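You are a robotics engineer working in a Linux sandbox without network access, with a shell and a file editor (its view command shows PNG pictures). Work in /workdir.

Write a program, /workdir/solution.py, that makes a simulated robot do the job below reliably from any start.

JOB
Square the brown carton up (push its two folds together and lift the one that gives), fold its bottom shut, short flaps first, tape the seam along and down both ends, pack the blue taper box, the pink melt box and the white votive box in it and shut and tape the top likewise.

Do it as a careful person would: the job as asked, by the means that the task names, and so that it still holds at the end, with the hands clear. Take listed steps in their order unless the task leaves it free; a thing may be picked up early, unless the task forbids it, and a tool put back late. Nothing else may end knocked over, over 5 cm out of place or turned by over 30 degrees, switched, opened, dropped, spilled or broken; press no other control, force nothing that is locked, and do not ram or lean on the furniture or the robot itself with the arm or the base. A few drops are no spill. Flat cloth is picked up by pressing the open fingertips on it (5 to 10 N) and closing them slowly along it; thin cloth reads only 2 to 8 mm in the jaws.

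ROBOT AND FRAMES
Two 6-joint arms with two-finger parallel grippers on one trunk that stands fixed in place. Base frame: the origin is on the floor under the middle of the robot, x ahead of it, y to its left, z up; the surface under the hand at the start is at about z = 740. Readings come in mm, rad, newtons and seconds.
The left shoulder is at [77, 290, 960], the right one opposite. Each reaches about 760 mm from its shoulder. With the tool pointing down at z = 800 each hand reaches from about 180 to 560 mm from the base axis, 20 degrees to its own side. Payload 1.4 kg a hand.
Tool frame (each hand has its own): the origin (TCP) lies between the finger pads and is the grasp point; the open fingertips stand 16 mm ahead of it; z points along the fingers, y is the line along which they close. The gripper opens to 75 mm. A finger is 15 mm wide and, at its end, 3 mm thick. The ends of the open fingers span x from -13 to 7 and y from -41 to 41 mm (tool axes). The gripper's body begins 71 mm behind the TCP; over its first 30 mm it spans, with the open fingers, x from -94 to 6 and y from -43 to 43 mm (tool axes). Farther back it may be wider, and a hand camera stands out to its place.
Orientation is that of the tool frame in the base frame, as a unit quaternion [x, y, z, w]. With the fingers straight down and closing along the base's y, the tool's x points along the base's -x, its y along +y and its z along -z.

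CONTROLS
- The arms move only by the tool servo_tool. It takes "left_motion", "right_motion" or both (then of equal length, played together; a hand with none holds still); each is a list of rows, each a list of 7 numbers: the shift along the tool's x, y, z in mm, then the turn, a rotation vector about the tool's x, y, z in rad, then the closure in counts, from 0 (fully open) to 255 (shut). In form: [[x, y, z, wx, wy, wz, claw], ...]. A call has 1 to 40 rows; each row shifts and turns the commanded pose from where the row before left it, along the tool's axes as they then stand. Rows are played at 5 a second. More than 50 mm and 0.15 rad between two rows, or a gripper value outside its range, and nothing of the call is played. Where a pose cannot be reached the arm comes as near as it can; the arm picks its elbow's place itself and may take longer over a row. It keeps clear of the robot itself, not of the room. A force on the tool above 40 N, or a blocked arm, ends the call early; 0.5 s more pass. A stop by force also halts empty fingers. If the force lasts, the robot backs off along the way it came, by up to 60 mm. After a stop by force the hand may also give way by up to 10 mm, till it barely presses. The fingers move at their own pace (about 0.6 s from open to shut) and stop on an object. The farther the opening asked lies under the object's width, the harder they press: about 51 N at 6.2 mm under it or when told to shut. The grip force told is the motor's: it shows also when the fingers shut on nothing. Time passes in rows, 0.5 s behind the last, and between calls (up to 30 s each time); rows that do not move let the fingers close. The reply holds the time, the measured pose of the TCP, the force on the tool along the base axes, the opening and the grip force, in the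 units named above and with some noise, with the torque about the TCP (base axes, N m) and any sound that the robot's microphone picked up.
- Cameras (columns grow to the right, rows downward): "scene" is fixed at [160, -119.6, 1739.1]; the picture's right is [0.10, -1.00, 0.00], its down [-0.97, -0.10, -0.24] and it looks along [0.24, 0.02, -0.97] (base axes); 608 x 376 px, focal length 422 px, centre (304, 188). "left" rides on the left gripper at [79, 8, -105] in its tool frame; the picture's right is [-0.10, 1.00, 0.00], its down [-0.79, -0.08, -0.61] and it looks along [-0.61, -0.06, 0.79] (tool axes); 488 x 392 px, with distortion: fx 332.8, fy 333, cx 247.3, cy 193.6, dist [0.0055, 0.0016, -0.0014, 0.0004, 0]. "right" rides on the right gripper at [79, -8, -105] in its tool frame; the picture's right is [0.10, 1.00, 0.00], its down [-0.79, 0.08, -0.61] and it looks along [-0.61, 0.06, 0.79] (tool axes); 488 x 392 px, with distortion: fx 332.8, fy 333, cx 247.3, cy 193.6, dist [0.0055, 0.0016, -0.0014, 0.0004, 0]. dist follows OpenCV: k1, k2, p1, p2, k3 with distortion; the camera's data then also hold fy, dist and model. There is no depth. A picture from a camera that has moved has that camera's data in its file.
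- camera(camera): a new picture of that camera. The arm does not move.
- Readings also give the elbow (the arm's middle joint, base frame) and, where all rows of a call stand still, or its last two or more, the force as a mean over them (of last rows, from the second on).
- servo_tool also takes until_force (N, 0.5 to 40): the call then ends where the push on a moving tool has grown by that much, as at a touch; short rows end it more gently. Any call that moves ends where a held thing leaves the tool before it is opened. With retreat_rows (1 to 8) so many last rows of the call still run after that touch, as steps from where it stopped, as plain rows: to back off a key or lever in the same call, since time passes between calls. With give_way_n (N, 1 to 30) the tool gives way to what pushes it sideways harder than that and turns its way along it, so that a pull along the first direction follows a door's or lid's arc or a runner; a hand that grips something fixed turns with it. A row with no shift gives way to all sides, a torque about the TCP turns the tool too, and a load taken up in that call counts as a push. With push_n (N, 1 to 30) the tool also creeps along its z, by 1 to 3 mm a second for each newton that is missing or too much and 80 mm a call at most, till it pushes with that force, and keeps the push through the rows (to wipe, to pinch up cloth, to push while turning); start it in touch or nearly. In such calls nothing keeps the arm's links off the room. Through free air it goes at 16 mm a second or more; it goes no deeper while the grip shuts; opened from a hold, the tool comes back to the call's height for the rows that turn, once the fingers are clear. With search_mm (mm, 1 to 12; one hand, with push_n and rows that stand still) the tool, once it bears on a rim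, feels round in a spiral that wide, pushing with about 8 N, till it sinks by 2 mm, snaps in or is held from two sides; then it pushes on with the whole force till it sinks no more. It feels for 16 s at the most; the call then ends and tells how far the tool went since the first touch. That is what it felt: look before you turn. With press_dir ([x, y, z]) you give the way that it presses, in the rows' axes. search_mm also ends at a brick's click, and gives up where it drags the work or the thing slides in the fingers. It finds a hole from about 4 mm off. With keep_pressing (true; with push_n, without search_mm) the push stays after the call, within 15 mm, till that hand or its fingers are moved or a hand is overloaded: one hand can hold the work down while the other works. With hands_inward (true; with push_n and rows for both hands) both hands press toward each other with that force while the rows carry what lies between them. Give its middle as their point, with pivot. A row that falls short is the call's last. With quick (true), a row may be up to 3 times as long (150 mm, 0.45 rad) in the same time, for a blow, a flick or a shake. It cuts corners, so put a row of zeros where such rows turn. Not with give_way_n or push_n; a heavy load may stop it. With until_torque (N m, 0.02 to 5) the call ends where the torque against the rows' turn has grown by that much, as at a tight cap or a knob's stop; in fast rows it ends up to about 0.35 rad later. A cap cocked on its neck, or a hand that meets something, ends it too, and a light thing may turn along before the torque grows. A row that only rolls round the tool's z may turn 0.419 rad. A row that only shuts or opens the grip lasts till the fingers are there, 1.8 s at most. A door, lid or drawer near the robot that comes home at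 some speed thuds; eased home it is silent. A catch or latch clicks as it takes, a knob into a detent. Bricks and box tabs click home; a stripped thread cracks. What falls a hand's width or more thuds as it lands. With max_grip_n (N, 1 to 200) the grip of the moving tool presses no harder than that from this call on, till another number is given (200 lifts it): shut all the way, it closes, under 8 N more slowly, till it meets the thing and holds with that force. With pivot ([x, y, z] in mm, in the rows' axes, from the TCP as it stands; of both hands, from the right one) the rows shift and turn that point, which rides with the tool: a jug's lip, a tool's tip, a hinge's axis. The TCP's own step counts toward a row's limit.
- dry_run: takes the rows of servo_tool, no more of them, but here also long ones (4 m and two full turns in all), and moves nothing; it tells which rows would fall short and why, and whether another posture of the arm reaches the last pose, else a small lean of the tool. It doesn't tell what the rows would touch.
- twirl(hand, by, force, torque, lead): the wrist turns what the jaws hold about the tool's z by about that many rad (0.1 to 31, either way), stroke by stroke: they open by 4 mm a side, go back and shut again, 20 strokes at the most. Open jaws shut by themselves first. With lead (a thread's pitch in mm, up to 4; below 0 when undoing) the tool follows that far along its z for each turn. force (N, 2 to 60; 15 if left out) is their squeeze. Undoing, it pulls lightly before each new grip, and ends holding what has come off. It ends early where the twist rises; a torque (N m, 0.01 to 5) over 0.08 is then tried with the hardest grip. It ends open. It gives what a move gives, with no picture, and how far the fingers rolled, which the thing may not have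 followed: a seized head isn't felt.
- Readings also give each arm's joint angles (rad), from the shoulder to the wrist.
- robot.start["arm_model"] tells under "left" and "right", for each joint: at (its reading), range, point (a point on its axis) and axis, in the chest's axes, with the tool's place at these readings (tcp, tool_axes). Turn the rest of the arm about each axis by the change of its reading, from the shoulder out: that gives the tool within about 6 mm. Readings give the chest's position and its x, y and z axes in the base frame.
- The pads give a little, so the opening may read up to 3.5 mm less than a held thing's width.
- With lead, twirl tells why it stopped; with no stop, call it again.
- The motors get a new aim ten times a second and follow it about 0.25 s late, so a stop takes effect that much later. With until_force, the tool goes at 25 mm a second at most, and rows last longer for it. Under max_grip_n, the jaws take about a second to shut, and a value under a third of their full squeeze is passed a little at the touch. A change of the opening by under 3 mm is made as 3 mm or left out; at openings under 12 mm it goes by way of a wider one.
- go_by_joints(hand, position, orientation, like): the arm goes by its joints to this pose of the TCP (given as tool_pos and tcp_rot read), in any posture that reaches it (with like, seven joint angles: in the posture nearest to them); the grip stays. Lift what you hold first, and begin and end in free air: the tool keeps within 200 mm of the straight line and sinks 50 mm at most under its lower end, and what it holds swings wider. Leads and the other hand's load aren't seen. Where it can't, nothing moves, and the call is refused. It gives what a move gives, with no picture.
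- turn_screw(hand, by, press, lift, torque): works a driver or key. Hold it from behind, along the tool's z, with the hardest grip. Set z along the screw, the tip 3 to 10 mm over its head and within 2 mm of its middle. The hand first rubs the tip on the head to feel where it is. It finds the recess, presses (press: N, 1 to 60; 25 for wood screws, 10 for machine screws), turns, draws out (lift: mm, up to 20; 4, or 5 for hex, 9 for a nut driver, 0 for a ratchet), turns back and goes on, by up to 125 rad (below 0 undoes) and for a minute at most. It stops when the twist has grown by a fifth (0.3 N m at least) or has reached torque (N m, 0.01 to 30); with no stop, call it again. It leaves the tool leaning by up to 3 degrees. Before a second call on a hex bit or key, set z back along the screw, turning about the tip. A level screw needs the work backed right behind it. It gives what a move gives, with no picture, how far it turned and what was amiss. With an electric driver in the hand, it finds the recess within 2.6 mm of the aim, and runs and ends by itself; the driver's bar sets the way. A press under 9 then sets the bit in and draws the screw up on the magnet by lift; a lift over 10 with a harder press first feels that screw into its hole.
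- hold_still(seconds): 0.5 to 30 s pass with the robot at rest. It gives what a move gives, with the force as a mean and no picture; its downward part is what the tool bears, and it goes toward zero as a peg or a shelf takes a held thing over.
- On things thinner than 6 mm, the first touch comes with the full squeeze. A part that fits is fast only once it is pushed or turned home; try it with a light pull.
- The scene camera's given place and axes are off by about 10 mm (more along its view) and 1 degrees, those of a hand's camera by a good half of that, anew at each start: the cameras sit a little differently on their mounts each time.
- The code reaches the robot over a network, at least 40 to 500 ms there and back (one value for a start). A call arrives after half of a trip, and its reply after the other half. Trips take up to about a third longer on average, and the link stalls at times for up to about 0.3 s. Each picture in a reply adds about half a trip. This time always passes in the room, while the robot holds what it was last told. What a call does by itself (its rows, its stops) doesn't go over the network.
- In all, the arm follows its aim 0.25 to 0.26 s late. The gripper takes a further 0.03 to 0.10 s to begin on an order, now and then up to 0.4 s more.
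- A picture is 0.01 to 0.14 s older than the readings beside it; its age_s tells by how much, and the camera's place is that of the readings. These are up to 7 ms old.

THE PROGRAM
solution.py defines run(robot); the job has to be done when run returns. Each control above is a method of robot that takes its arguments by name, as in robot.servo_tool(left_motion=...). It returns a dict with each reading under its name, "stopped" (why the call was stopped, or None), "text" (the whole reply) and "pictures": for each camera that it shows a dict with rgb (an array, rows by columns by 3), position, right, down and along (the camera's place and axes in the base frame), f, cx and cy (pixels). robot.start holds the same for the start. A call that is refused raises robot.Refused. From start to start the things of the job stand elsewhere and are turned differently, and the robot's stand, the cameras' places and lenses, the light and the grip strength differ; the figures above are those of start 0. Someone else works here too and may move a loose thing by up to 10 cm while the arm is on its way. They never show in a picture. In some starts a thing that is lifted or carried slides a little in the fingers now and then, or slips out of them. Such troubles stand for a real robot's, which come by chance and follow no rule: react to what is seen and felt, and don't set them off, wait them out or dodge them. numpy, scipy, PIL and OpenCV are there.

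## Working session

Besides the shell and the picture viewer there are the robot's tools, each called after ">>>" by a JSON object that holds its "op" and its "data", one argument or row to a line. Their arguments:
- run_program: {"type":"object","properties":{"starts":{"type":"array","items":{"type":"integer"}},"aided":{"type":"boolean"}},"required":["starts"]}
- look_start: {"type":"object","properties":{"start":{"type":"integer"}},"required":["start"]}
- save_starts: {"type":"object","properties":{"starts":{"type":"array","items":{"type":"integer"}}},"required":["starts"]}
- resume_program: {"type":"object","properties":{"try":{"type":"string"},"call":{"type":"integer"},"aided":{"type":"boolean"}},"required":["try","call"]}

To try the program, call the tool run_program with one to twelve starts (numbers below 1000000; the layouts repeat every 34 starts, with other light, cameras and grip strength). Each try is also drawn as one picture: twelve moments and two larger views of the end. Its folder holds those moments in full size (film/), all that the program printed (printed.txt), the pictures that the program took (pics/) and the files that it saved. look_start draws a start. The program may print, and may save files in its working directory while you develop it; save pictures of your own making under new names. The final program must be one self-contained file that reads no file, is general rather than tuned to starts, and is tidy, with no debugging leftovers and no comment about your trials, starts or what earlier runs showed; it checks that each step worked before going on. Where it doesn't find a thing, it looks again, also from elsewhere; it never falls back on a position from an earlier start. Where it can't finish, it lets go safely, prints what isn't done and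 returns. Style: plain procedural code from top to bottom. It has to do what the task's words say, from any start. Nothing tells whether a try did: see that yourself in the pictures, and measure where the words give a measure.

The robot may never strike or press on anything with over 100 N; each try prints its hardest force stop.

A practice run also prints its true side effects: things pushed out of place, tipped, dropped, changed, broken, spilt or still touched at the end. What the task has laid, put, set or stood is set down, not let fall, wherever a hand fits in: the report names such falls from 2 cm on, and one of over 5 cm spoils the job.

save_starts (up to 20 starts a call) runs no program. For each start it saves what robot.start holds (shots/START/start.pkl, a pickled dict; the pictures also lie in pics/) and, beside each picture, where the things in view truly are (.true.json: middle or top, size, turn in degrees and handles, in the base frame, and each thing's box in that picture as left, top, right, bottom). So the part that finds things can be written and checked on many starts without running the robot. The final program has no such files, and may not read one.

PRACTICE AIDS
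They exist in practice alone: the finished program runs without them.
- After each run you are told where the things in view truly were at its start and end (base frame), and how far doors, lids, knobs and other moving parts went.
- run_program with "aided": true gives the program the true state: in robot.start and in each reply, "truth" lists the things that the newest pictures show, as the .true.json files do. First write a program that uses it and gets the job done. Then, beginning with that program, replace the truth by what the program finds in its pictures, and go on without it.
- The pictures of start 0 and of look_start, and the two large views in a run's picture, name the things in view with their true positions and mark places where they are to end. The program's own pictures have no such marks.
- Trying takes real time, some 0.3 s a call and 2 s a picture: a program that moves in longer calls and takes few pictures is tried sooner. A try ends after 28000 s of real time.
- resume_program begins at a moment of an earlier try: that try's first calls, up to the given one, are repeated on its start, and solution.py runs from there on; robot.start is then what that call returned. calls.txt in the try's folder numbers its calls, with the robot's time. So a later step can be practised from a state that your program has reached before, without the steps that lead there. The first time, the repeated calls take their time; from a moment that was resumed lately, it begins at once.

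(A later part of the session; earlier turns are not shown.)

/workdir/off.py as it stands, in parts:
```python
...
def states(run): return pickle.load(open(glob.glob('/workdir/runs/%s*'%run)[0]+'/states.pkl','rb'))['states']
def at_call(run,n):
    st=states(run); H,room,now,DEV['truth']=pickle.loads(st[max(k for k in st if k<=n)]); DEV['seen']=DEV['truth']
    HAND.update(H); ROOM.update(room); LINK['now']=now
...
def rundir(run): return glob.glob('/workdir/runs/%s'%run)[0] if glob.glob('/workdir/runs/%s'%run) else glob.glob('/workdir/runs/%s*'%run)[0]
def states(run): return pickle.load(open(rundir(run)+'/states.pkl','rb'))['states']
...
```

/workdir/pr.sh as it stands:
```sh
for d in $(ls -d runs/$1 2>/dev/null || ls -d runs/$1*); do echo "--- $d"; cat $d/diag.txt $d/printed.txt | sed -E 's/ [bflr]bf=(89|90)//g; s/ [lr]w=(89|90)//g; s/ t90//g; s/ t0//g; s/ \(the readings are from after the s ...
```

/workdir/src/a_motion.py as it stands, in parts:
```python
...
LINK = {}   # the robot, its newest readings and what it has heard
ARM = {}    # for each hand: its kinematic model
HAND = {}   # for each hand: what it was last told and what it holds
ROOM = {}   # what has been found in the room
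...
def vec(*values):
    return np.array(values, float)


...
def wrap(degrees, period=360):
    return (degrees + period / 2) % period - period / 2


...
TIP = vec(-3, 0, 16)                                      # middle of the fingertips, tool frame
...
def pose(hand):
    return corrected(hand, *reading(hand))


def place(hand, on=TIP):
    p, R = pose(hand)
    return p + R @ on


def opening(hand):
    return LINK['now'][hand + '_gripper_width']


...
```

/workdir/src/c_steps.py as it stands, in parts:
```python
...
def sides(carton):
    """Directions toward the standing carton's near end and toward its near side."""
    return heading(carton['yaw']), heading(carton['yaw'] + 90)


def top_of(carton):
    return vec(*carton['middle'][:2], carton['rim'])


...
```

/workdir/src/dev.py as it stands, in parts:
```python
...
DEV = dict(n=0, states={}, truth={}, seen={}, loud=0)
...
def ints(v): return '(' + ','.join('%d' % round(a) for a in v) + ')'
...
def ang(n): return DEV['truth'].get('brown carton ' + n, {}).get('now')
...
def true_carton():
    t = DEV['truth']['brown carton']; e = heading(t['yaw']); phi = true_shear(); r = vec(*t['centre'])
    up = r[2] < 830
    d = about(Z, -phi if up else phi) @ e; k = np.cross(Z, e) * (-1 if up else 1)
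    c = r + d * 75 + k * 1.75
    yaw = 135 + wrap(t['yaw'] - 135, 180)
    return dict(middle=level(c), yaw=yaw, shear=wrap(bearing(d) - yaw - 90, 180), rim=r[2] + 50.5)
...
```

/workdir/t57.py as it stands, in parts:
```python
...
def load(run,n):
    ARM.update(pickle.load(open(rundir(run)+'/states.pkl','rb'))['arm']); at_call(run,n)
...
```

```bash
cd /workdir; for s in 24 88 32 17 6; do V='heard: rip$|peek #' W=200 sh pr.sh 095_start$s | sed -n '/== 13 /,$p' | grep -vE " [slr] (gun|box) " | cut -c1-190; done
```

```text
 #246 673s == 13 tape the bottom [15:54] root(495,-14,866) y146 bbf=33 fbf=36 ftf=6 lbf=91 lw=87 rbf=94 rw=87
   #255 shift_gun:1574 stopped in row 7 (right hand): the held thing left the tool
!! #257 tape the bottom: stopped in row 7 (right hand): the held thing left the tool; the comma tape:1594 ready_gun:1581 shift_gun:1574
  root(495,-14,866) y146 bbf=33 lbf=91 lw=87
   #269 shift_gun:1574 stopped in row 10 (right hand): the held thing left the tool
!! #271 tape the bottom: stopped in row 10 (right hand): the held thing left the tool; the comm tape:1594 ready_gun:1581 shift_gun:1574
  root(495,-14,866) y146 bbf=33 lbf=91 lw=87
#290 s standing  (449,-76,146,-2,916) err(1,0,0,0) true(91,94,36,33) fit(71,99)
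#302 s standing  (449,-76,145,-3,916) err(3,0,1,0) true(91,94,90,90) fit(38,79)
   #323 tape_seam:1402 heard: rip, rip
   #337 tape_seam:1413 heard: snap
#349 s standing  tape100 (449,-78,146,-3,916) err(2,0,1,0) true(91,94,90,90) fit(56,98)
 #357 959s == 14 turn the carton over [16:03] root(495,-16,866) y146
#358 s standing  tape100 (449,-78,146,-3,916) err(2,0,1,-1) true(91,94,90,90) fit(56,98)
#359 s standing  tape100 (449,-78,146,-3,916) err(2,0,1,-1) true(91,94,90,90) fit(56,98)
#371 s standing  tape100 (457,-43,174,-3,916) err(2,0,1,-1) true(91,94,90,90) fit(53,96)
#389 s standing  (455,-42,172,3,842) err(-2,0,1,-6) true(0,0,5,1) fit(66,98)
 #390 1049s == 15 pack the blue box [16:05] root(462,34,792) y-8
#391 s standing  (455,-42,172,3,842) err(-2,-1,1,-5) true(0,0,5,1) fit(66,99)
#400 s standing  (415,-13,50,3,842) err(-1,1,2,-3) true(0,0,5,1) fit(65,100)
    contents [('b', '(1,-14,747,773,2,0)'), ('p', '(201,364,740,774,40,0)'), ('w', '(94,275,740,780,40,0)')] (415,-13) 50
 #415 1120s == 16 pack the pink box [16:06] root(354,34,793) y50 ftf=4 lw=87 rw=87
#417 s standing  (415,-13,50,3,844) err(1,-1,2,-2) true(0,0,5,0) fit(64,100)
    contents [('b', '(1,-14,747,773,1,0)'), ('p', '(-40,-4,773,807,-87,0)'), ('w', '(99,274,740,780,39,0)')] (416,-14) 51
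 #431 1167s == 17 pack the white box [16:07] root(354,32,793) y51 ftf=4 lw=87 rw=87
#433 s standing  (416,-14,51,3,844) err(0,0,1,-1) true(0,0,5,-2) fit(66,100)
    contents [('b', '(1,-14,747,773,2,0)'), ('p', '(-52,-2,773,807,-86,0)'), ('w', '(5,-4,773,813,-89,0)')] (416,-14) 51
 #449 1216s == 18 turn the carton round [16:08] root(354,32,792) y51 ftf=4 lw=87 rw=87
#451 s standing  (416,-14,51,3,842) err(0,0,1,-1) true(0,0,5,-1) fit(64,100)
#460 s standing  (411,-82,124,3,842) err(0,0,1,-1) true(0,0,4,-1) fit(61,100)
 #461 1256s == 19 fold the near short top flap [16:09] root(349,-128,792) y124
#462 s standing  (411,-82,124,3,842) err(-1,-1,1,-1) true(0,0,4,-1) fit(61,100)
!! #475 fold the near short top flap: the flap at the near end did not give fold_short:1544 fold_flap:1153
  root(373,-156,792) y124 ftf=3 lw=87 rw=87
#480 s standing  (435,-110,124,3,842) err(1,-1,0,-1) true(0,0,4,-1) fit(62,100)
!! #493 fold the near short top flap: the flap at the near end did not give fold_short:1544 fold_flap:1153
  root(399,-187,792) y123 ftf=3 lw=87 rw=87
#498 s standing  (461,-142,123,3,842) err(2,-1,0,-1) true(0,0,4,-1) fit(64,92)
#507 s standing  (416,-86,123,3,842) err(1,-1,1,-1) true(0,0,4,-1) fit(60,100)
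!! #520 fold the near short top flap: the flap at the near end did not give fold_short:1544 fold_flap:1153
  root(380,-159,792) y122 ftf=3 lw=87 rw=87
 #525 1413s == 19 GAVE UP [16:13] root(380,-159,792) y122
GAVE UP at 19 fold the near short top flap the flap at the near end did not give [13, 13, 19, 19, 19]
 #278 714s == 13 tape the bottom [15:56] root(506,-33,866) y146 bbf=44 fbf=37 lbf=95 lw=87 rbf=91 rw=87
#294 s standing  (460,-95,146,-3,916) err(3,-2,0,0) true(96,91,38,45) fit(66,89)
#306 s standing  (455,-99,147,-3,916) err(3,-1,0,0) true(96,91,90,90) fit(30,74)
   #328 tape_seam:1402 heard: rip, rip
   #343 tape_seam:1414 heard: snap
#353 s standing  tape100 (454,-99,148,-3,916) err(3,-1,0,-1) true(95,91,90,90) fit(48,88)
no peek
 #357 889s == 14 turn the carton over [16:01] root(498,-36,866) y148
#358 s standing  tape100 (454,-99,148,-3,916) err(3,-1,0,-1) true(95,91,90,90) fit(48,88)
#359 s standing  tape100 (454,-99,148,-3,916) err(3,-1,0,-1) true(95,91,90,90) fit(49,88)
#371 s standing  tape100 (470,-39,174,-3,916) err(5,-2,0,0) true(95,91,90,90) fit(50,95)
#389 s standing  (472,-40,173,3,842) err(4,-2,1,-4) true(0,0,0,1) fit(72,98)
 #390 966s == 15 pack the blue box [16:03] root(478,37,792) y-7
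#391 s standing  (472,-40,173,3,842) err(4,-2,0,-3) true(0,0,0,1) fit(75,99)
#400 s standing  (469,2,51,3,842) err(4,-2,0,-2) true(0,0,0,1) fit(76,95)
#409 s standing  (454,-3,50,3,842) err(3,-2,1,-1) true(0,0,0,1) fit(78,91)
   #421 lower_box:1309 the left forearm leant on something, up to 4 N
   #422 grip:372 the left forearm leant on something, up to 5 N
   #423 lower_box:1311 the left forearm leant on something, up to 5 N
    contents [('b', '(4,-18,747,774,1,0)'), ('p', '(267,267,740,774,41,0)'), ('w', '(158,181,740,780,40,0)')] (454,-3) 50
 #424 1053s == 16 pack the pink box [16:05] root(393,44,793) y50 lw=87 rw=87
#426 s standing  (454,-3,50,3,844) err(4,-2,0,-1) true(0,0,0,-1) fit(74,91)
    contents [('b', '(4,-18,747,773,1,0)'), ('p', '(-41,-2,773,808,-90,0)'), ('w', '(158,181,740,780,40,0)')] (454,-3) 50
 #441 1095s == 17 pack the white box [16:06] root(393,44,793) y50 lw=87 rw=87
#443 s standing  (454,-3,50,3,844) err(4,-2,0,0) true(0,0,0,-1) fit(76,91)
    contents [('b', '(4,-18,747,773,1,0)'), ('p', '(-54,-4,773,807,-84,0)'), ('w', '(1,-3,773,813,-90,0)')] (454,-3) 50
 #458 1136s == 18 turn the carton round [16:07] root(393,44,793) y50 lw=87 rw=87
#460 s standing  (454,-3,50,3,844) err(5,-3,0,0) true(0,0,0,-1) fit(75,91)
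#469 s standing  (486,-100,125,3,844) err(4,-1,0,0) true(0,0,-1,-1) fit(68,100)
 #470 1172s == 19 fold the near short top flap [16:07] root(425,-147,793) y125
#471 s standing  (486,-100,125,3,844) err(4,-2,0,0) true(0,0,-1,-1) fit(68,100)
 #485 1198s == 20 crease that flap [16:08] root(427,-144,792) y124 lw=87 rtf=69 rw=87
#487 s standing  (489,-98,124,3,842) err(4,-2,0,0) true(0,70,-1,-1) fit(67,100)
 #502 1232s == 21 make room for the far flap [16:09] root(427,-142,792) y124 lw=87 rtf=88 rw=87
#504 s standing  (489,-96,124,3,842) err(5,-3,0,-1) true(0,89,-1,-1) fit(68,100)
 #512 1257s == 22 fold the far short top flap [16:09] root(433,-146,792) y124 lw=87 rtf=85 rw=87
#514 s standing  (495,-100,124,3,842) err(4,-3,0,0) true(-1,86,-1,-1) fit(71,100)
 #529 1295s == 23 crease that flap [16:10] root(430,-136,792) y125 ltf=64 lw=87 rtf=85 rw=87
#531 s standing  (491,-89,125,3,842) err(4,-2,-1,0) true(64,86,-1,-1) fit(70,100)
!! #545 crease that flap: the flap at the far end did not give crease_short:1549 crease_flap:1185
  root(441,-133,792) y126 ltf=68 rtf=85 rw=87
#550 s standing  (501,-85,126,3,842) err(4,-1,0,0) true(68,86,-1,-1) fit(70,100)
!! #564 crease that flap: the flap at the far end did not give crease_short:1549 crease_flap:1185
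  root(447,-133,792) y129 ltf=68 rtf=85 rw=87
#569 s standing  (504,-82,129,3,842) err(4,-3,-1,0) true(68,86,-1,-1) fit(71,100)
!! #583 crease that flap: the flap at the far end did not give crease_short:1549 crease_flap:1185
  root(474,-129,792) y131 ltf=68 lw=87 rtf=85 rw=87
#588 s standing  (530,-76,131,2,842) err(4,-1,0,0) true(69,86,-1,-1) fit(71,100)
#597 s standing  (465,-88,125,2,842) err(5,-1,-1,0) true(69,86,-1,-1) fit(71,96)
!! #611 crease that flap: the flap at the far end did not give crease_short:1549 crease_flap:1185
  root(406,-136,792) y125 ltf=68 lw=87 rtf=85 rw=87
#616 s standing  (467,-89,125,2,842) err(3,-2,0,0) true(69,86,-1,-1) fit(71,96)
!! #630 crease that flap: the flap at the far end did not give crease_short:1549 crease_flap:1185
  root(407,-137,792) y126 ltf=68 rtf=85 rw=87
 #635 1513s == 23 GAVE UP [16:15] root(407,-137,792) y126
GAVE UP at 23 crease that flap the flap at the far end did not give [3, 23, 23, 23, 23, 23]
 #250 620s == 13 tape the bottom [15:54] root(491,-21,866) y143 bbf=32 fbf=35 lbf=93 lw=87 rbf=91 rw=87
#266 s standing  (442,-80,143,-3,916) err(1,0,0,0) true(94,92,36,32) fit(73,99)
#278 s standing  (445,-78,143,-3,916) err(0,0,-1,0) true(94,92,90,90) fit(35,78)
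   #299 tape_seam:1402 heard: rip, rip
   #313 tape_seam:1413 heard: snap
#325 s standing  tape100 (443,-75,144,-3,916) err(2,0,0,0) true(94,92,90,90) fit(50,99)
 #333 807s == 14 turn the carton over [15:59] root(491,-15,866) y144
#334 s standing  tape100 (443,-75,144,-3,916) err(2,0,0,0) true(94,92,90,90) fit(50,99)
#335 s standing  tape100 (443,-75,144,-3,916) err(2,0,0,0) true(94,92,90,90) fit(50,99)
#347 s standing  tape100 (456,-43,174,-3,916) err(1,-1,-1,0) true(93,92,90,90) fit(60,98)
#365 s standing  (451,-44,174,3,842) err(0,0,0,-4) true(0,0,1,1) fit(69,100)
 #366 882s == 15 pack the blue box [16:01] root(456,33,792) y-6
#367 s standing  (451,-44,174,3,842) err(0,0,0,-3) true(0,0,1,1) fit(72,100)
#376 s standing  (415,-13,50,3,842) err(1,0,0,-2) true(0,0,1,1) fit(73,95)
    contents [('b', '(-4,-11,747,773,0,0)'), ('p', '(151,191,740,774,39,0)'), ('w', '(263,281,740,780,39,0)')] (414,-13) 51
 #391 943s == 16 pack the pink box [16:02] root(352,33,793) y51 lw=87 rw=87
#393 s standing  (414,-13,51,3,844) err(0,0,0,-1) true(0,0,1,-1) fit(69,96)
    contents [('b', '(-4,-11,747,773,0,0)'), ('p', '(-43,1,773,807,89,0)'), ('w', '(263,281,740,780,39,0)')] (414,-13) 51
 #408 986s == 17 pack the white box [16:03] root(352,33,793) y51 lw=87 rw=87
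#410 s standing  (414,-13,51,3,844) err(1,0,-1,0) true(0,0,1,-1) fit(70,96)
    contents [('b', '(-4,-11,747,773,0,0)'), ('p', '(-50,-1,773,807,-85,0)'), ('w', '(5,-2,773,813,-90,0)')] (414,-13) 51
 #425 1025s == 18 turn the carton round [16:04] root(352,33,792) y51 lw=87 rw=87
#427 s standing  (414,-13,51,3,842) err(1,0,-1,0) true(0,0,1,-1) fit(70,96)
#436 s standing  (419,-83,125,3,842) err(2,0,0,0) true(0,0,-1,-1) fit(70,97)
 #437 1059s == 19 fold the near short top flap [16:05] root(358,-130,792) y125
#438 s standing  (419,-83,125,3,842) err(1,0,0,0) true(0,0,-1,-1) fit(70,98)
 #452 1084s == 20 crease that flap [16:05] root(354,-124,792) y125 lw=87 rtf=71 rw=87
#454 s standing  (415,-77,125,3,842) err(1,-1,0,0) true(0,71,-1,-1) fit(71,97)
 #469 1117s == 21 make room for the far flap [16:06] root(353,-122,792) y124 lw=87 rtf=91 rw=87
#471 s standing  (415,-76,124,3,842) err(-1,0,0,-1) true(0,92,-1,-1) fit(71,97)
 #479 1142s == 22 fold the far short top flap [16:06] root(356,-128,792) y126 lw=87 rtf=86 rw=87
#481 s standing  (416,-80,126,3,842) err(1,0,0,-1) true(-1,86,-1,-1) fit(71,97)
 #496 1176s == 23 crease that flap [16:07] root(357,-129,792) y126 ltf=69 lw=87 rtf=86 rw=87
#498 s standing  (417,-81,126,3,842) err(0,0,0,-1) true(70,86,-1,-1) fit(73,97)
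 #513 1212s == 24 fold the far long top flap [16:08] root(356,-127,792) y126 ltf=88 lw=87 rtf=86 rw=87
#515 s standing  (416,-79,126,3,842) err(1,0,-1,-1) true(89,86,-1,-1) fit(69,97)
#524 s standing  (435,-101,143,3,842) err(0,1,0,0) true(89,86,0,-1) fit(75,99)
 #538 1268s == 25 fold the near long top flap [16:09] root(376,-192,792) y149 btf=35 ltf=86 lw=87 rtf=88 rw=87
#540 s standing  (413,-125,149,2,842) err(0,-1,-1,-1) true(86,88,-1,36) fit(83,95)
 #553 1303s == 26 tape the top [16:10] root(380,-178,792) y147 btf=35 ftf=34 ltf=87 lw=88 rtf=87 rw=88
#556 s standing  (420,-112,147,2,842) err(-1,0,0,0) true(88,88,34,36) fit(77,96)
#568 s standing  (419,-112,147,2,842) err(0,0,0,0) true(90,90,90,90) fit(36,70)
   #597 tape_seam:1409 right hand out of reach, approached as far as the arm can: row 8 (row 8: the arm would meet the robot's body; short by 4.0 mm and 0.0 rad)
!! #599 tape the top: a move fell short tape:1601 tape_seam:1409 fly:1380
  root(379,-179,792) y148 btf=85 ftf=53 ltf=89 lw=88 rtf=89 rw=88
#612 s standing  (418,-113,148,2,842) err(1,-1,0,0) true(88,88,53,53) fit(67,91)
#624 s standing  (418,-113,148,2,842) err(0,0,0,0) true(90,90,90,90) fit(35,70)
   #645 tape_seam:1402 heard: rip, rip
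   #661 tape_seam:1415 heard: snap
#670 s standing  tape100 (419,-113,148,2,842) err(0,-1,0,0) true(90,90,90,90) fit(57,96)
!! #670 tape the top: the tape did not run in one piece tape:1604
  root(380,-179,792) y148
#674 s standing  tape100 (419,-113,148,2,842) err(0,-1,0,0) true(90,90,90,90) fit(57,95)
#686 s standing  tape61 (436,-131,149,2,842) err(1,-1,0,0) true(90,90,90,90) fit(38,72)
!! #686 tape the top: the long flaps did not close tape:1599
  root(399,-198,792) y149 btf=90 ftf=90 ltf=90 lw=88 rtf=90 rw=88
#698 s standing  tape100 (436,-133,150,2,842) err(1,-1,0,0) true(90,90,90,90) fit(58,99)
#710 s standing  tape58 (451,-148,151,2,842) err(1,-1,0,0) true(90,90,90,90) fit(40,66)
!! #710 tape the top: the long flaps did not close tape:1599
  root(416,-216,792) y151 btf=90 ftf=90 ltf=90 lw=88 rtf=90 rw=88
 #721 1653s == 26 GAVE UP [16:22] root(418,-222,792) y152
GAVE UP at 26 tape the top the long flaps did not close [26, 26, 26, 26]
 #263 658s == 13 tape the bottom [15:55] root(468,-43,866) y144 bbf=43 fbf=36 lbf=88 lw=87 rbf=88 rw=87
#279 s standing  (420,-103,144,-2,916) err(4,-3,0,0) true(88,88,36,44) fit(63,98)
#291 s standing  (415,-109,145,-3,916) err(2,-3,0,0) true(90,90,90,90) fit(40,63)
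   #311 tape_seam:1402 heard: rip, rip
   #312 tape_seam:1402 heard: rip, rip
   #325 tape_seam:1413 heard: snap
#337 s standing  tape100 (416,-106,147,-3,916) err(4,-2,-1,1) true(90,90,90,90) fit(65,99)
no peek
 #341 833s == 14 turn the carton over [16:00] root(461,-44,866) y147
#342 s standing  tape100 (416,-106,147,-3,916) err(4,-3,-1,1) true(90,90,90,90) fit(65,99)
#343 s standing  tape100 (416,-106,147,-3,916) err(4,-3,-1,1) true(90,90,90,90) fit(65,100)
#355 s standing  tape100 (435,-40,174,-3,916) err(3,-3,-1,1) true(90,90,90,90) fit(64,99)
#373 s standing  (428,-41,173,3,842) err(3,-3,0,-3) true(0,0,0,1) fit(71,100)
 #374 911s == 15 pack the blue box [16:02] root(434,36,792) y-7
#375 s standing  (428,-41,173,3,842) err(2,-3,0,-2) true(0,0,0,1) fit(72,100)
#384 s standing  (405,-20,49,3,842) err(2,-1,1,-1) true(0,0,0,2) fit(78,100)
    contents [('b', '(-1,-5,747,773,1,0)'), ('p', '(393,443,740,774,41,0)'), ('w', '(137,230,740,780,41,0)')] (404,-20) 50
 #399 972s == 16 pack the pink box [16:03] root(343,27,793) y50 lw=87
#401 s standing  (404,-20,50,3,844) err(4,-3,1,-1) true(0,0,0,0) fit(77,100)
    contents [('b', '(-1,-5,747,773,1,0)'), ('p', '(-40,-1,773,807,-89,0)'), ('w', '(138,230,740,780,41,0)')] (404,-21) 50
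 #416 1013s == 17 pack the white box [16:04] root(343,26,793) y50 lw=87
#418 s standing  (404,-21,50,3,844) err(4,-2,0,-1) true(0,0,0,-1) fit(78,100)
    contents [('b', '(-1,-5,747,773,1,0)'), ('p', '(-50,-6,773,807,-81,0)'), ('w', '(4,-4,773,813,-88,0)')] (404,-21) 50
 #434 1056s == 18 turn the carton round [16:05] root(343,26,792) y50 lw=87
#436 s standing  (404,-21,50,3,842) err(4,-2,0,-1) true(0,0,0,-1) fit(78,100)
#445 s standing  (410,-82,125,3,842) err(4,-3,-1,-1) true(0,0,0,-1) fit(74,100)
 #446 1090s == 19 fold the near short top flap [16:06] root(349,-129,792) y125
#447 s standing  (410,-82,125,3,842) err(4,-3,0,-1) true(0,0,0,-1) fit(74,100)
 #461 1116s == 20 crease that flap [16:06] root(349,-129,792) y125 lw=87 rtf=69 rw=87
#463 s standing  (410,-82,125,3,842) err(4,-3,0,-1) true(0,69,0,-1) fit(76,100)
 #478 1150s == 21 make room for the far flap [16:07] root(348,-127,792) y124 lw=87 rtf=85 rw=87
#480 s standing  (410,-81,124,3,842) err(4,-3,0,0) true(0,86,0,-1) fit(73,100)
 #488 1173s == 22 fold the far short top flap [16:07] root(354,-133,792) y124 lw=87 rtf=85 rw=87
#490 s standing  (416,-87,124,3,842) err(4,-3,0,0) true(-1,86,0,-1) fit(74,100)
 #505 1210s == 23 crease that flap [16:08] root(358,-138,792) y124 ltf=72 lw=87 rtf=85 rw=87
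#507 s standing  (420,-92,124,3,842) err(3,-2,0,0) true(72,86,0,-1) fit(77,100)
 #522 1245s == 24 fold the far long top flap [16:09] root(361,-140,792) y126 ltf=88 lw=87 rtf=85 rw=87
#524 s standing  (421,-92,126,3,842) err(3,-2,-1,0) true(89,86,0,-1) fit(74,100)
#533 s standing  (433,-101,143,3,842) err(3,-2,-1,0) true(86,86,-1,-1) fit(81,100)
 #547 1302s == 25 fold the near long top flap [16:10] root(379,-181,792) y142 btf=35 ltf=86 rtf=88 rw=88
#549 s standing  (424,-119,142,2,842) err(3,-4,-1,0) true(86,88,-1,36) fit(84,96)
 #562 1336s == 26 tape the top [16:11] root(388,-174,792) y142 btf=35 ftf=34 ltf=87 rtf=87 rw=88
#565 s standing  (433,-112,142,2,842) err(3,-2,0,1) true(88,88,34,36) fit(72,100)
#577 s standing  (433,-112,142,2,842) err(3,-2,0,1) true(90,90,90,90) fit(39,65)
   #598 tape_seam:1402 heard: rip, rip
   #610 tape_seam:1413 heard: rip, snap, rip
   #611 tape_seam:1413 heard: snap
#623 s standing  tape100 (434,-112,142,2,842) err(3,-3,0,1) true(90,90,90,90) fit(65,100)
 #630 1497s == 27 put the tape gun back [16:16] root(389,-174,792) y142
!! #631 put the tape gun back: a pose is out of reach shift_gun:1570 travel:466 route:443
  root(389,-174,792) y142
!! #634 put the tape gun back: a pose is out of reach shift_gun:1570 travel:466 route:443
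  root(389,-174,792) y142
!! #637 put the tape gun back: a pose is out of reach shift_gun:1570 travel:466 route:443
  root(389,-174,792) y142
 #640 1508s == 27 GAVE UP [16:16] root(389,-174,792) y142
GAVE UP at 27 put the tape gun back a pose is out of reach [5, 27, 27, 27]
 #384 1043s == 13 tape the bottom [16:04] root(478,-30,866) y145 bbf=45 fbf=39 lw=87 rbf=91 rw=87
#400 s standing  (431,-91,145,-2,916) err(0,1,-1,0) true(91,92,39,46) fit(66,96)
#412 s standing  (429,-95,146,-3,916) err(-1,2,-1,0) true(91,92,90,90) fit(41,67)
   #433 tape_seam:1402 heard: rip, rip, rip
   #446 tape_seam:1413 heard: snap
#458 s standing  tape100 (429,-91,146,-2,916) err(1,0,-1,0) true(91,92,90,90) fit(63,96)
 #465 1234s == 14 turn the carton over [16:09] root(475,-29,866) y146
#466 s standing  tape100 (429,-91,146,-2,916) err(1,-1,-1,0) true(91,92,90,90) fit(63,96)
#467 s standing  tape100 (429,-91,146,-2,916) err(1,0,-1,0) true(91,92,90,90) fit(63,96)
#479 s standing  tape100 (430,-41,174,-2,916) err(1,1,-1,0) true(90,92,90,90) fit(64,99)
#497 s standing  (428,-38,174,2,842) err(0,0,0,-4) true(0,0,1,0) fit(65,100)
 #498 1312s == 15 pack the blue box [16:11] root(433,39,792) y-6
#499 s standing  (428,-38,174,2,842) err(0,0,0,-2) true(0,0,1,0) fit(71,100)
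#508 s standing  (416,-16,51,2,842) err(0,2,0,-2) true(0,0,1,1) fit(73,95)
    contents [('b', '(-1,-7,747,774,0,0)'), ('p', '(272,289,740,774,40,0)')] (417,-16) 51
 #523 1374s == 16 pack the pink box [16:12] root(355,30,793) y51 lw=87 rw=87
#525 s standing  (417,-16,51,2,844) err(1,0,-1,0) true(0,0,1,0) fit(73,95)
    contents [('b', '(-1,-7,747,773,0,0)'), ('p', '(-41,-4,773,807,89,0)'), ('w', '(159,198,740,780,39,0)')] (417,-16) 51
 #540 1418s == 17 pack the white box [16:13] root(355,30,793) y51 lw=87 rw=87
#542 s standing  (417,-16,51,2,844) err(1,0,-1,0) true(0,0,1,0) fit(75,95)
    contents [('b', '(-1,-7,747,773,0,0)'), ('p', '(-51,-8,773,807,-84,0)'), ('w', '(3,-6,773,813,-90,0)')] (416,-16) 51
 #558 1462s == 18 turn the carton round [16:14] root(354,30,792) y51 lw=87 rw=87
#560 s standing  (416,-16,51,2,842) err(2,2,-1,0) true(0,0,1,-1) fit(74,95)
#569 s standing  (421,-90,126,2,844) err(0,1,0,0) true(0,0,0,-1) fit(74,97)
 #570 1497s == 19 fold the near short top flap [16:15] root(361,-138,793) y126
#571 s standing  (421,-90,126,2,844) err(0,1,0,0) true(0,0,0,-1) fit(74,97)
 #585 1523s == 20 crease that flap [16:15] root(358,-134,792) y126 lw=87 rtf=77 rw=87
#587 s standing  (418,-86,126,2,842) err(2,1,-1,0) true(0,77,0,0) fit(75,97)
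 #602 1557s == 21 make room for the far flap [16:16] root(356,-131,792) y125 lw=87 rtf=87 rw=87
#604 s standing  (417,-84,125,2,842) err(1,2,-1,0) true(0,88,0,0) fit(75,96)
 #612 1582s == 22 fold the far short top flap [16:17] root(360,-139,792) y128 lw=87 rtf=87 rw=87
#614 s standing  (418,-89,128,2,842) err(1,0,-1,0) true(-1,88,0,0) fit(75,96)
 #629 1618s == 23 crease that flap [16:18] root(362,-140,792) y128 ltf=73 lw=87 rtf=87 rw=87
#631 s standing  (420,-90,128,2,842) err(0,2,-1,0) true(73,88,0,0) fit(77,96)
 #646 1653s == 24 fold the far long top flap [16:18] root(360,-137,792) y128 ltf=86 lw=87 rtf=87 rw=87
#648 s standing  (418,-87,128,2,842) err(2,2,-1,-1) true(87,88,0,0) fit(76,96)
#657 s standing  (442,-101,143,2,842) err(-1,2,-1,0) true(87,88,0,0) fit(78,100)
 #671 1710s == 25 fold the near long top flap [16:20] root(388,-182,792) y143 btf=35 ltf=86 lw=87 rtf=88 rw=87
#673 s standing  (432,-119,143,2,842) err(1,0,-1,0) true(87,88,-1,36) fit(81,93)
 #686 1746s == 26 tape the top [16:21] root(399,-174,792) y143 btf=35 ftf=32 ltf=88 lw=87 rtf=88 rw=87
#689 s standing  (443,-111,143,2,842) err(0,1,-1,1) true(88,88,33,36) fit(75,100)
#701 s standing  (442,-111,144,2,842) err(0,1,-1,1) true(90,90,90,90) fit(40,69)
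   #721 tape_seam:1402 heard: rip, rip
   #722 tape_seam:1402 heard: rip, rip
   #734 tape_seam:1413 heard: rip, snap, rip
   #737 tape_seam:1414 heard: snap
#747 s standing  tape100 (442,-111,144,2,842) err(2,0,-1,1) true(90,90,90,90) fit(59,100)
 #754 1909s == 27 put the tape gun back [16:26] root(399,-175,792) y144
 #769 1938s == 28 get the hands clear [16:27] root(399,-175,792) y144
 #770 1939s == 29 end [16:27] root(399,-175,792) y144
got to 29 troubles in [5, 5, 5, 5, 5, 5, 5]
```

```bash
cd /workdir && cat > t83.py <<'E'
exec(open('off.py').read())
import sys
run=sys.argv[1]; hand=sys.argv[2]; a0,b0=map(int,sys.argv[3:5])
old=pickle.load(open(rundir(run)+'/states.pkl','rb')); w=old.get('where') or {}
print('--',run)
for n,s in sorted(old['states'].items()):
    if not a0<=n<=b0: continue
    at_call(run,n); ARM.update(old['arm']); c=ROOM['carton']; a,b=sides(c); B=np.array([a,b,Z]); t=true_carton(); o=place(hand)-top_of(t); up=t['rim']<900
    g=HAND[hand]['goal']; e=place(hand)-g[0]-g[1]@TIP
    box=' '.join(k[0]+ints((*(B@(vec(*v['centre'])-t['middle']))[:2],v['foot_top_z'][1]-t['rim'],wrap(v['yaw']-t['yaw'],180))) for k,v in sorted(DEV['truth'].items()) if k.endswith(' box')) if os.environ.get('B') else ''
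    print(n,w.get(n,'')[:5]+w.get(n,'')[-4:],'tip',ints(B@o),'e',ints(B@e),'w%d'%opening(hand),'carton',ints((*(B@(t['middle']-c['middle']))[:2],t['yaw']-c['yaw'])),'t',DEV['truth']['brown carton']['tilt'],'flaps',ints([ang('%s %s flap'%(k,'top' if up else 'bottom')) or 0 for k in('left','right','front','back')]),'F',ints(B@LINK['now'][hand+'_ft_force']),'z',ints(100*B@pose(hand)[1][:,2]),box)
E
python3 t83.py 095_start24 right 463 475; python3 t83.py 095_start24 right 481 493;  python3 t83.py 095_start32 right 439 451; python3 t83.py 095_start88 right 472 484
```

```text
-- 095_start24
463 fold_1139 tip (150,5,110) e (6,3,5) w0 carton (0,-1,-1) t 90 flaps (0,0,4,-1) F (2,7,-2) z (61,3,-80) 
464 fold_1140 tip (145,6,80) e (1,4,-1) w0 carton (0,-1,-1) t 90 flaps (0,0,4,-1) F (0,-1,2) z (60,3,-80) 
465 fold_1142 tip (132,2,66) e (-4,0,-5) w0 carton (0,-1,-1) t 90 flaps (0,1,4,-1) F (0,3,5) z (59,2,-81) 
466 fold_1142 tip (128,4,65) e (1,3,-4) w0 carton (-9,-1,0) t 90 flaps (0,2,4,-1) F (4,5,5) z (60,3,-80) 
467 fold_1142 tip (128,3,64) e (2,2,1) w0 carton (-26,-1,-1) t 90 flaps (0,2,4,-1) F (6,6,6) z (60,3,-80) 
468 fold_1142 tip (127,1,64) e (6,-2,11) w0 carton (-36,-4,-1) t 90 flaps (0,2,4,-1) F (7,6,10) z (62,1,-78) 
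469 fold_1142 tip (127,1,64) e (18,-1,25) w0 carton (-36,-4,-1) t 90 flaps (0,2,4,-1) F (6,2,19) z (68,1,-74) 
470 fold_1142 tip (125,2,63) e (26,0,40) w0 carton (-36,-4,-1) t 90 flaps (0,2,4,-1) F (10,6,27) z (72,0,-69) 
471 fold_1149 tip (125,2,57) e (-1,0,52) w0 carton (-36,-4,-1) t 90 flaps (0,2,4,-1) F (6,3,29) z (53,-1,-85) 
472 fold_1149 tip (123,0,54) e (-2,-1,57) w0 carton (-36,-4,-1) t 90 flaps (0,2,4,-1) F (8,4,29) z (40,-2,-92) 
473 fold_1149 tip (123,1,48) e (-2,-1,61) w0 carton (-36,-4,-1) t 90 flaps (0,2,4,-1) F (6,8,30) z (31,0,-95) 
474 fold_1149 tip (122,2,47) e (-3,0,66) w0 carton (-36,-4,-1) t 90 flaps (0,2,4,-1) F (4,4,29) z (22,-2,-97) 
475 fold_1151 tip (142,2,102) e (1,-1,0) w0 carton (-37,-4,-1) t 90 flaps (0,0,4,-1) F (-1,0,-3) z (26,1,-96) 
-- 095_start24
481 fold_1139 tip (146,2,112) e (3,1,7) w0 carton (1,0,0) t 90 flaps (0,0,4,-1) F (1,8,-2) z (61,3,-79) 
482 fold_1140 tip (142,-2,84) e (-1,-3,3) w0 carton (1,0,0) t 90 flaps (0,0,4,-1) F (0,0,2) z (60,3,-80) 
483 fold_1142 tip (133,3,65) e (-1,3,-7) w0 carton (2,1,0) t 90 flaps (0,1,4,-1) F (-1,-3,8) z (61,3,-79) 
484 fold_1142 tip (131,4,63) e (0,3,-6) w0 carton (-13,-1,-1) t 90 flaps (0,2,4,-1) F (5,7,6) z (59,3,-80) 
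485 fold_1142 tip (130,4,64) e (1,2,0) w0 carton (-29,-2,-1) t 90 flaps (0,2,4,-1) F (5,7,6) z (60,3,-80) 
486 fold_1142 tip (130,4,63) e (4,1,10) w0 carton (-41,-4,-1) t 90 flaps (0,2,4,-1) F (7,6,9) z (61,2,-79) 
487 fold_1142 tip (129,4,63) e (17,1,24) w0 carton (-41,-4,-1) t 90 flaps (0,2,4,-1) F (9,6,15) z (67,2,-75) 
488 fold_1142 tip (128,4,63) e (25,2,40) w0 carton (-41,-4,-1) t 90 flaps (0,2,4,-1) F (10,4,27) z (71,1,-71) 
489 fold_1149 tip (128,4,56) e (0,0,51) w0 carton (-41,-4,-1) t 90 flaps (0,2,4,-1) F (4,2,29) z (53,-1,-85) 
490 fold_1149 tip (126,3,52) e (-2,-1,55) w0 carton (-41,-4,-1) t 90 flaps (0,2,4,-1) F (6,3,28) z (39,0,-92) 
491 fold_1149 tip (127,5,45) e (-2,1,58) w0 carton (-41,-4,-1) t 90 flaps (0,2,4,-1) F (4,5,33) z (33,1,-94) 
492 fold_1149 tip (125,3,45) e (-3,-1,64) w0 carton (-41,-4,-1) t 90 flaps (0,2,4,-1) F (2,4,30) z (22,-3,-98) 
493 fold_1151 tip (143,4,103) e (0,-1,1) w0 carton (-41,-4,-1) t 90 flaps (0,0,4,-1) F (0,-1,-2) z (26,0,-97) 
-- 095_start32
439 fold_1139 tip (148,6,106) e (5,4,1) w0 carton (1,0,0) t 90 flaps (0,0,-1,-1) F (0,7,0) z (60,4,-80) 
440 fold_1140 tip (144,3,79) e (0,2,-2) w0 carton (1,0,0) t 90 flaps (0,0,-1,-1) F (0,-2,3) z (60,3,-80) 
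441 fold_1142 tip (132,3,67) e (-4,2,-4) w0 carton (1,0,0) t 90 flaps (0,2,-1,-1) F (2,1,7) z (58,3,-81) 
442 fold_1142 tip (113,3,64) e (-4,2,-5) w0 carton (1,0,0) t 90 flaps (0,15,-1,-1) F (3,6,5) z (59,3,-81) 
443 fold_1142 tip (97,2,58) e (-3,2,-5) w0 carton (1,0,0) t 90 flaps (0,29,-1,-1) F (5,6,3) z (60,4,-80) 
444 fold_1142 tip (81,1,48) e (-3,2,-5) w0 carton (1,0,0) t 90 flaps (0,43,-1,-1) F (5,6,3) z (60,4,-80) 
445 fold_1142 tip (67,0,30) e (-4,2,-10) w0 carton (1,0,0) t 90 flaps (0,60,-1,-1) F (5,7,3) z (58,4,-81) 
446 fold_1142 tip (61,0,15) e (-2,2,-8) w0 carton (1,0,0) t 90 flaps (0,73,-1,-1) F (1,3,4) z (58,4,-81) 
447 fold_1149 tip (61,-1,-1) e (0,0,-6) w0 carton (1,0,0) t 90 flaps (0,91,-1,-1) F (-2,-5,7) z (53,3,-85) 
448 fold_1149 tip (56,1,-23) e (-4,1,-20) w0 carton (1,0,0) t 90 flaps (0,115,-1,-1) F (0,-5,4) z (39,3,-92) 
449 fold_1149 tip (49,3,-40) e (-12,3,-27) w0 carton (1,0,0) t 90 flaps (0,127,-1,-1) F (-2,-5,3) z (28,3,-96) 
450 fold_1149 tip (51,3,-43) e (-10,3,-24) w0 carton (1,0,0) t 90 flaps (0,132,-1,-1) F (-2,-6,2) z (21,1,-98) 
451 fold_1151 tip (66,1,102) e (-2,1,0) w0 carton (8,0,0) t 90 flaps (0,71,-1,-1) F (-1,0,-3) z (26,1,-97) 
-- 095_start88
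472 fold_1139 tip (147,2,103) e (7,2,-1) w0 carton (4,2,0) t 90 flaps (0,0,-1,-1) F (3,8,-1) z (61,3,-79) 
473 fold_1140 tip (140,4,75) e (0,4,-5) w0 carton (4,2,0) t 90 flaps (0,0,-1,-1) F (0,-2,1) z (60,4,-80) 
474 fold_1142 tip (129,4,63) e (-4,5,-8) w0 carton (4,2,0) t 90 flaps (0,4,-1,-1) F (4,8,2) z (59,5,-81) 
475 fold_1142 tip (113,3,61) e (-1,5,-9) w0 carton (4,2,0) t 90 flaps (0,14,-1,-1) F (6,8,2) z (59,6,-80) 
476 fold_1142 tip (96,1,56) e (-2,2,-7) w0 carton (2,0,0) t 90 flaps (0,27,-1,-1) F (6,7,3) z (60,5,-80) 
477 fold_1142 tip (78,0,43) e (-4,1,-9) w0 carton (2,0,0) t 90 flaps (0,44,-1,-1) F (6,11,2) z (60,4,-80) 
478 fold_1142 tip (67,-1,31) e (-3,0,-8) w0 carton (2,-2,-1) t 90 flaps (0,56,-1,-1) F (5,8,1) z (59,4,-81) 
479 fold_1142 tip (59,-1,13) e (-3,-1,-10) w0 carton (2,-2,-1) t 90 flaps (0,72,-1,-1) F (3,8,3) z (59,4,-81) 
480 fold_1149 tip (60,1,-3) e (1,2,-8) w0 carton (2,-2,-1) t 90 flaps (0,88,-1,-1) F (-3,-7,7) z (53,4,-85) 
481 fold_1149 tip (58,2,-12) e (-1,3,-9) w0 carton (2,-2,-1) t 90 flaps (0,98,-1,-1) F (0,-2,5) z (41,4,-91) 
482 fold_1149 tip (50,2,-37) e (-8,3,-24) w0 carton (2,-2,-1) t 90 flaps (0,124,-1,-1) F (-3,-7,4) z (28,5,-96) 
483 fold_1149 tip (50,3,-44) e (-8,4,-25) w0 carton (2,-2,-1) t 90 flaps (0,130,-1,-1) F (-3,-7,3) z (22,2,-98) 
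484 fold_1151 tip (73,-3,106) e (1,-2,4) w0 carton (4,-1,-1) t 90 flaps (0,70,-1,-1) F (0,-2,-2) z (26,-4,-97) 
```

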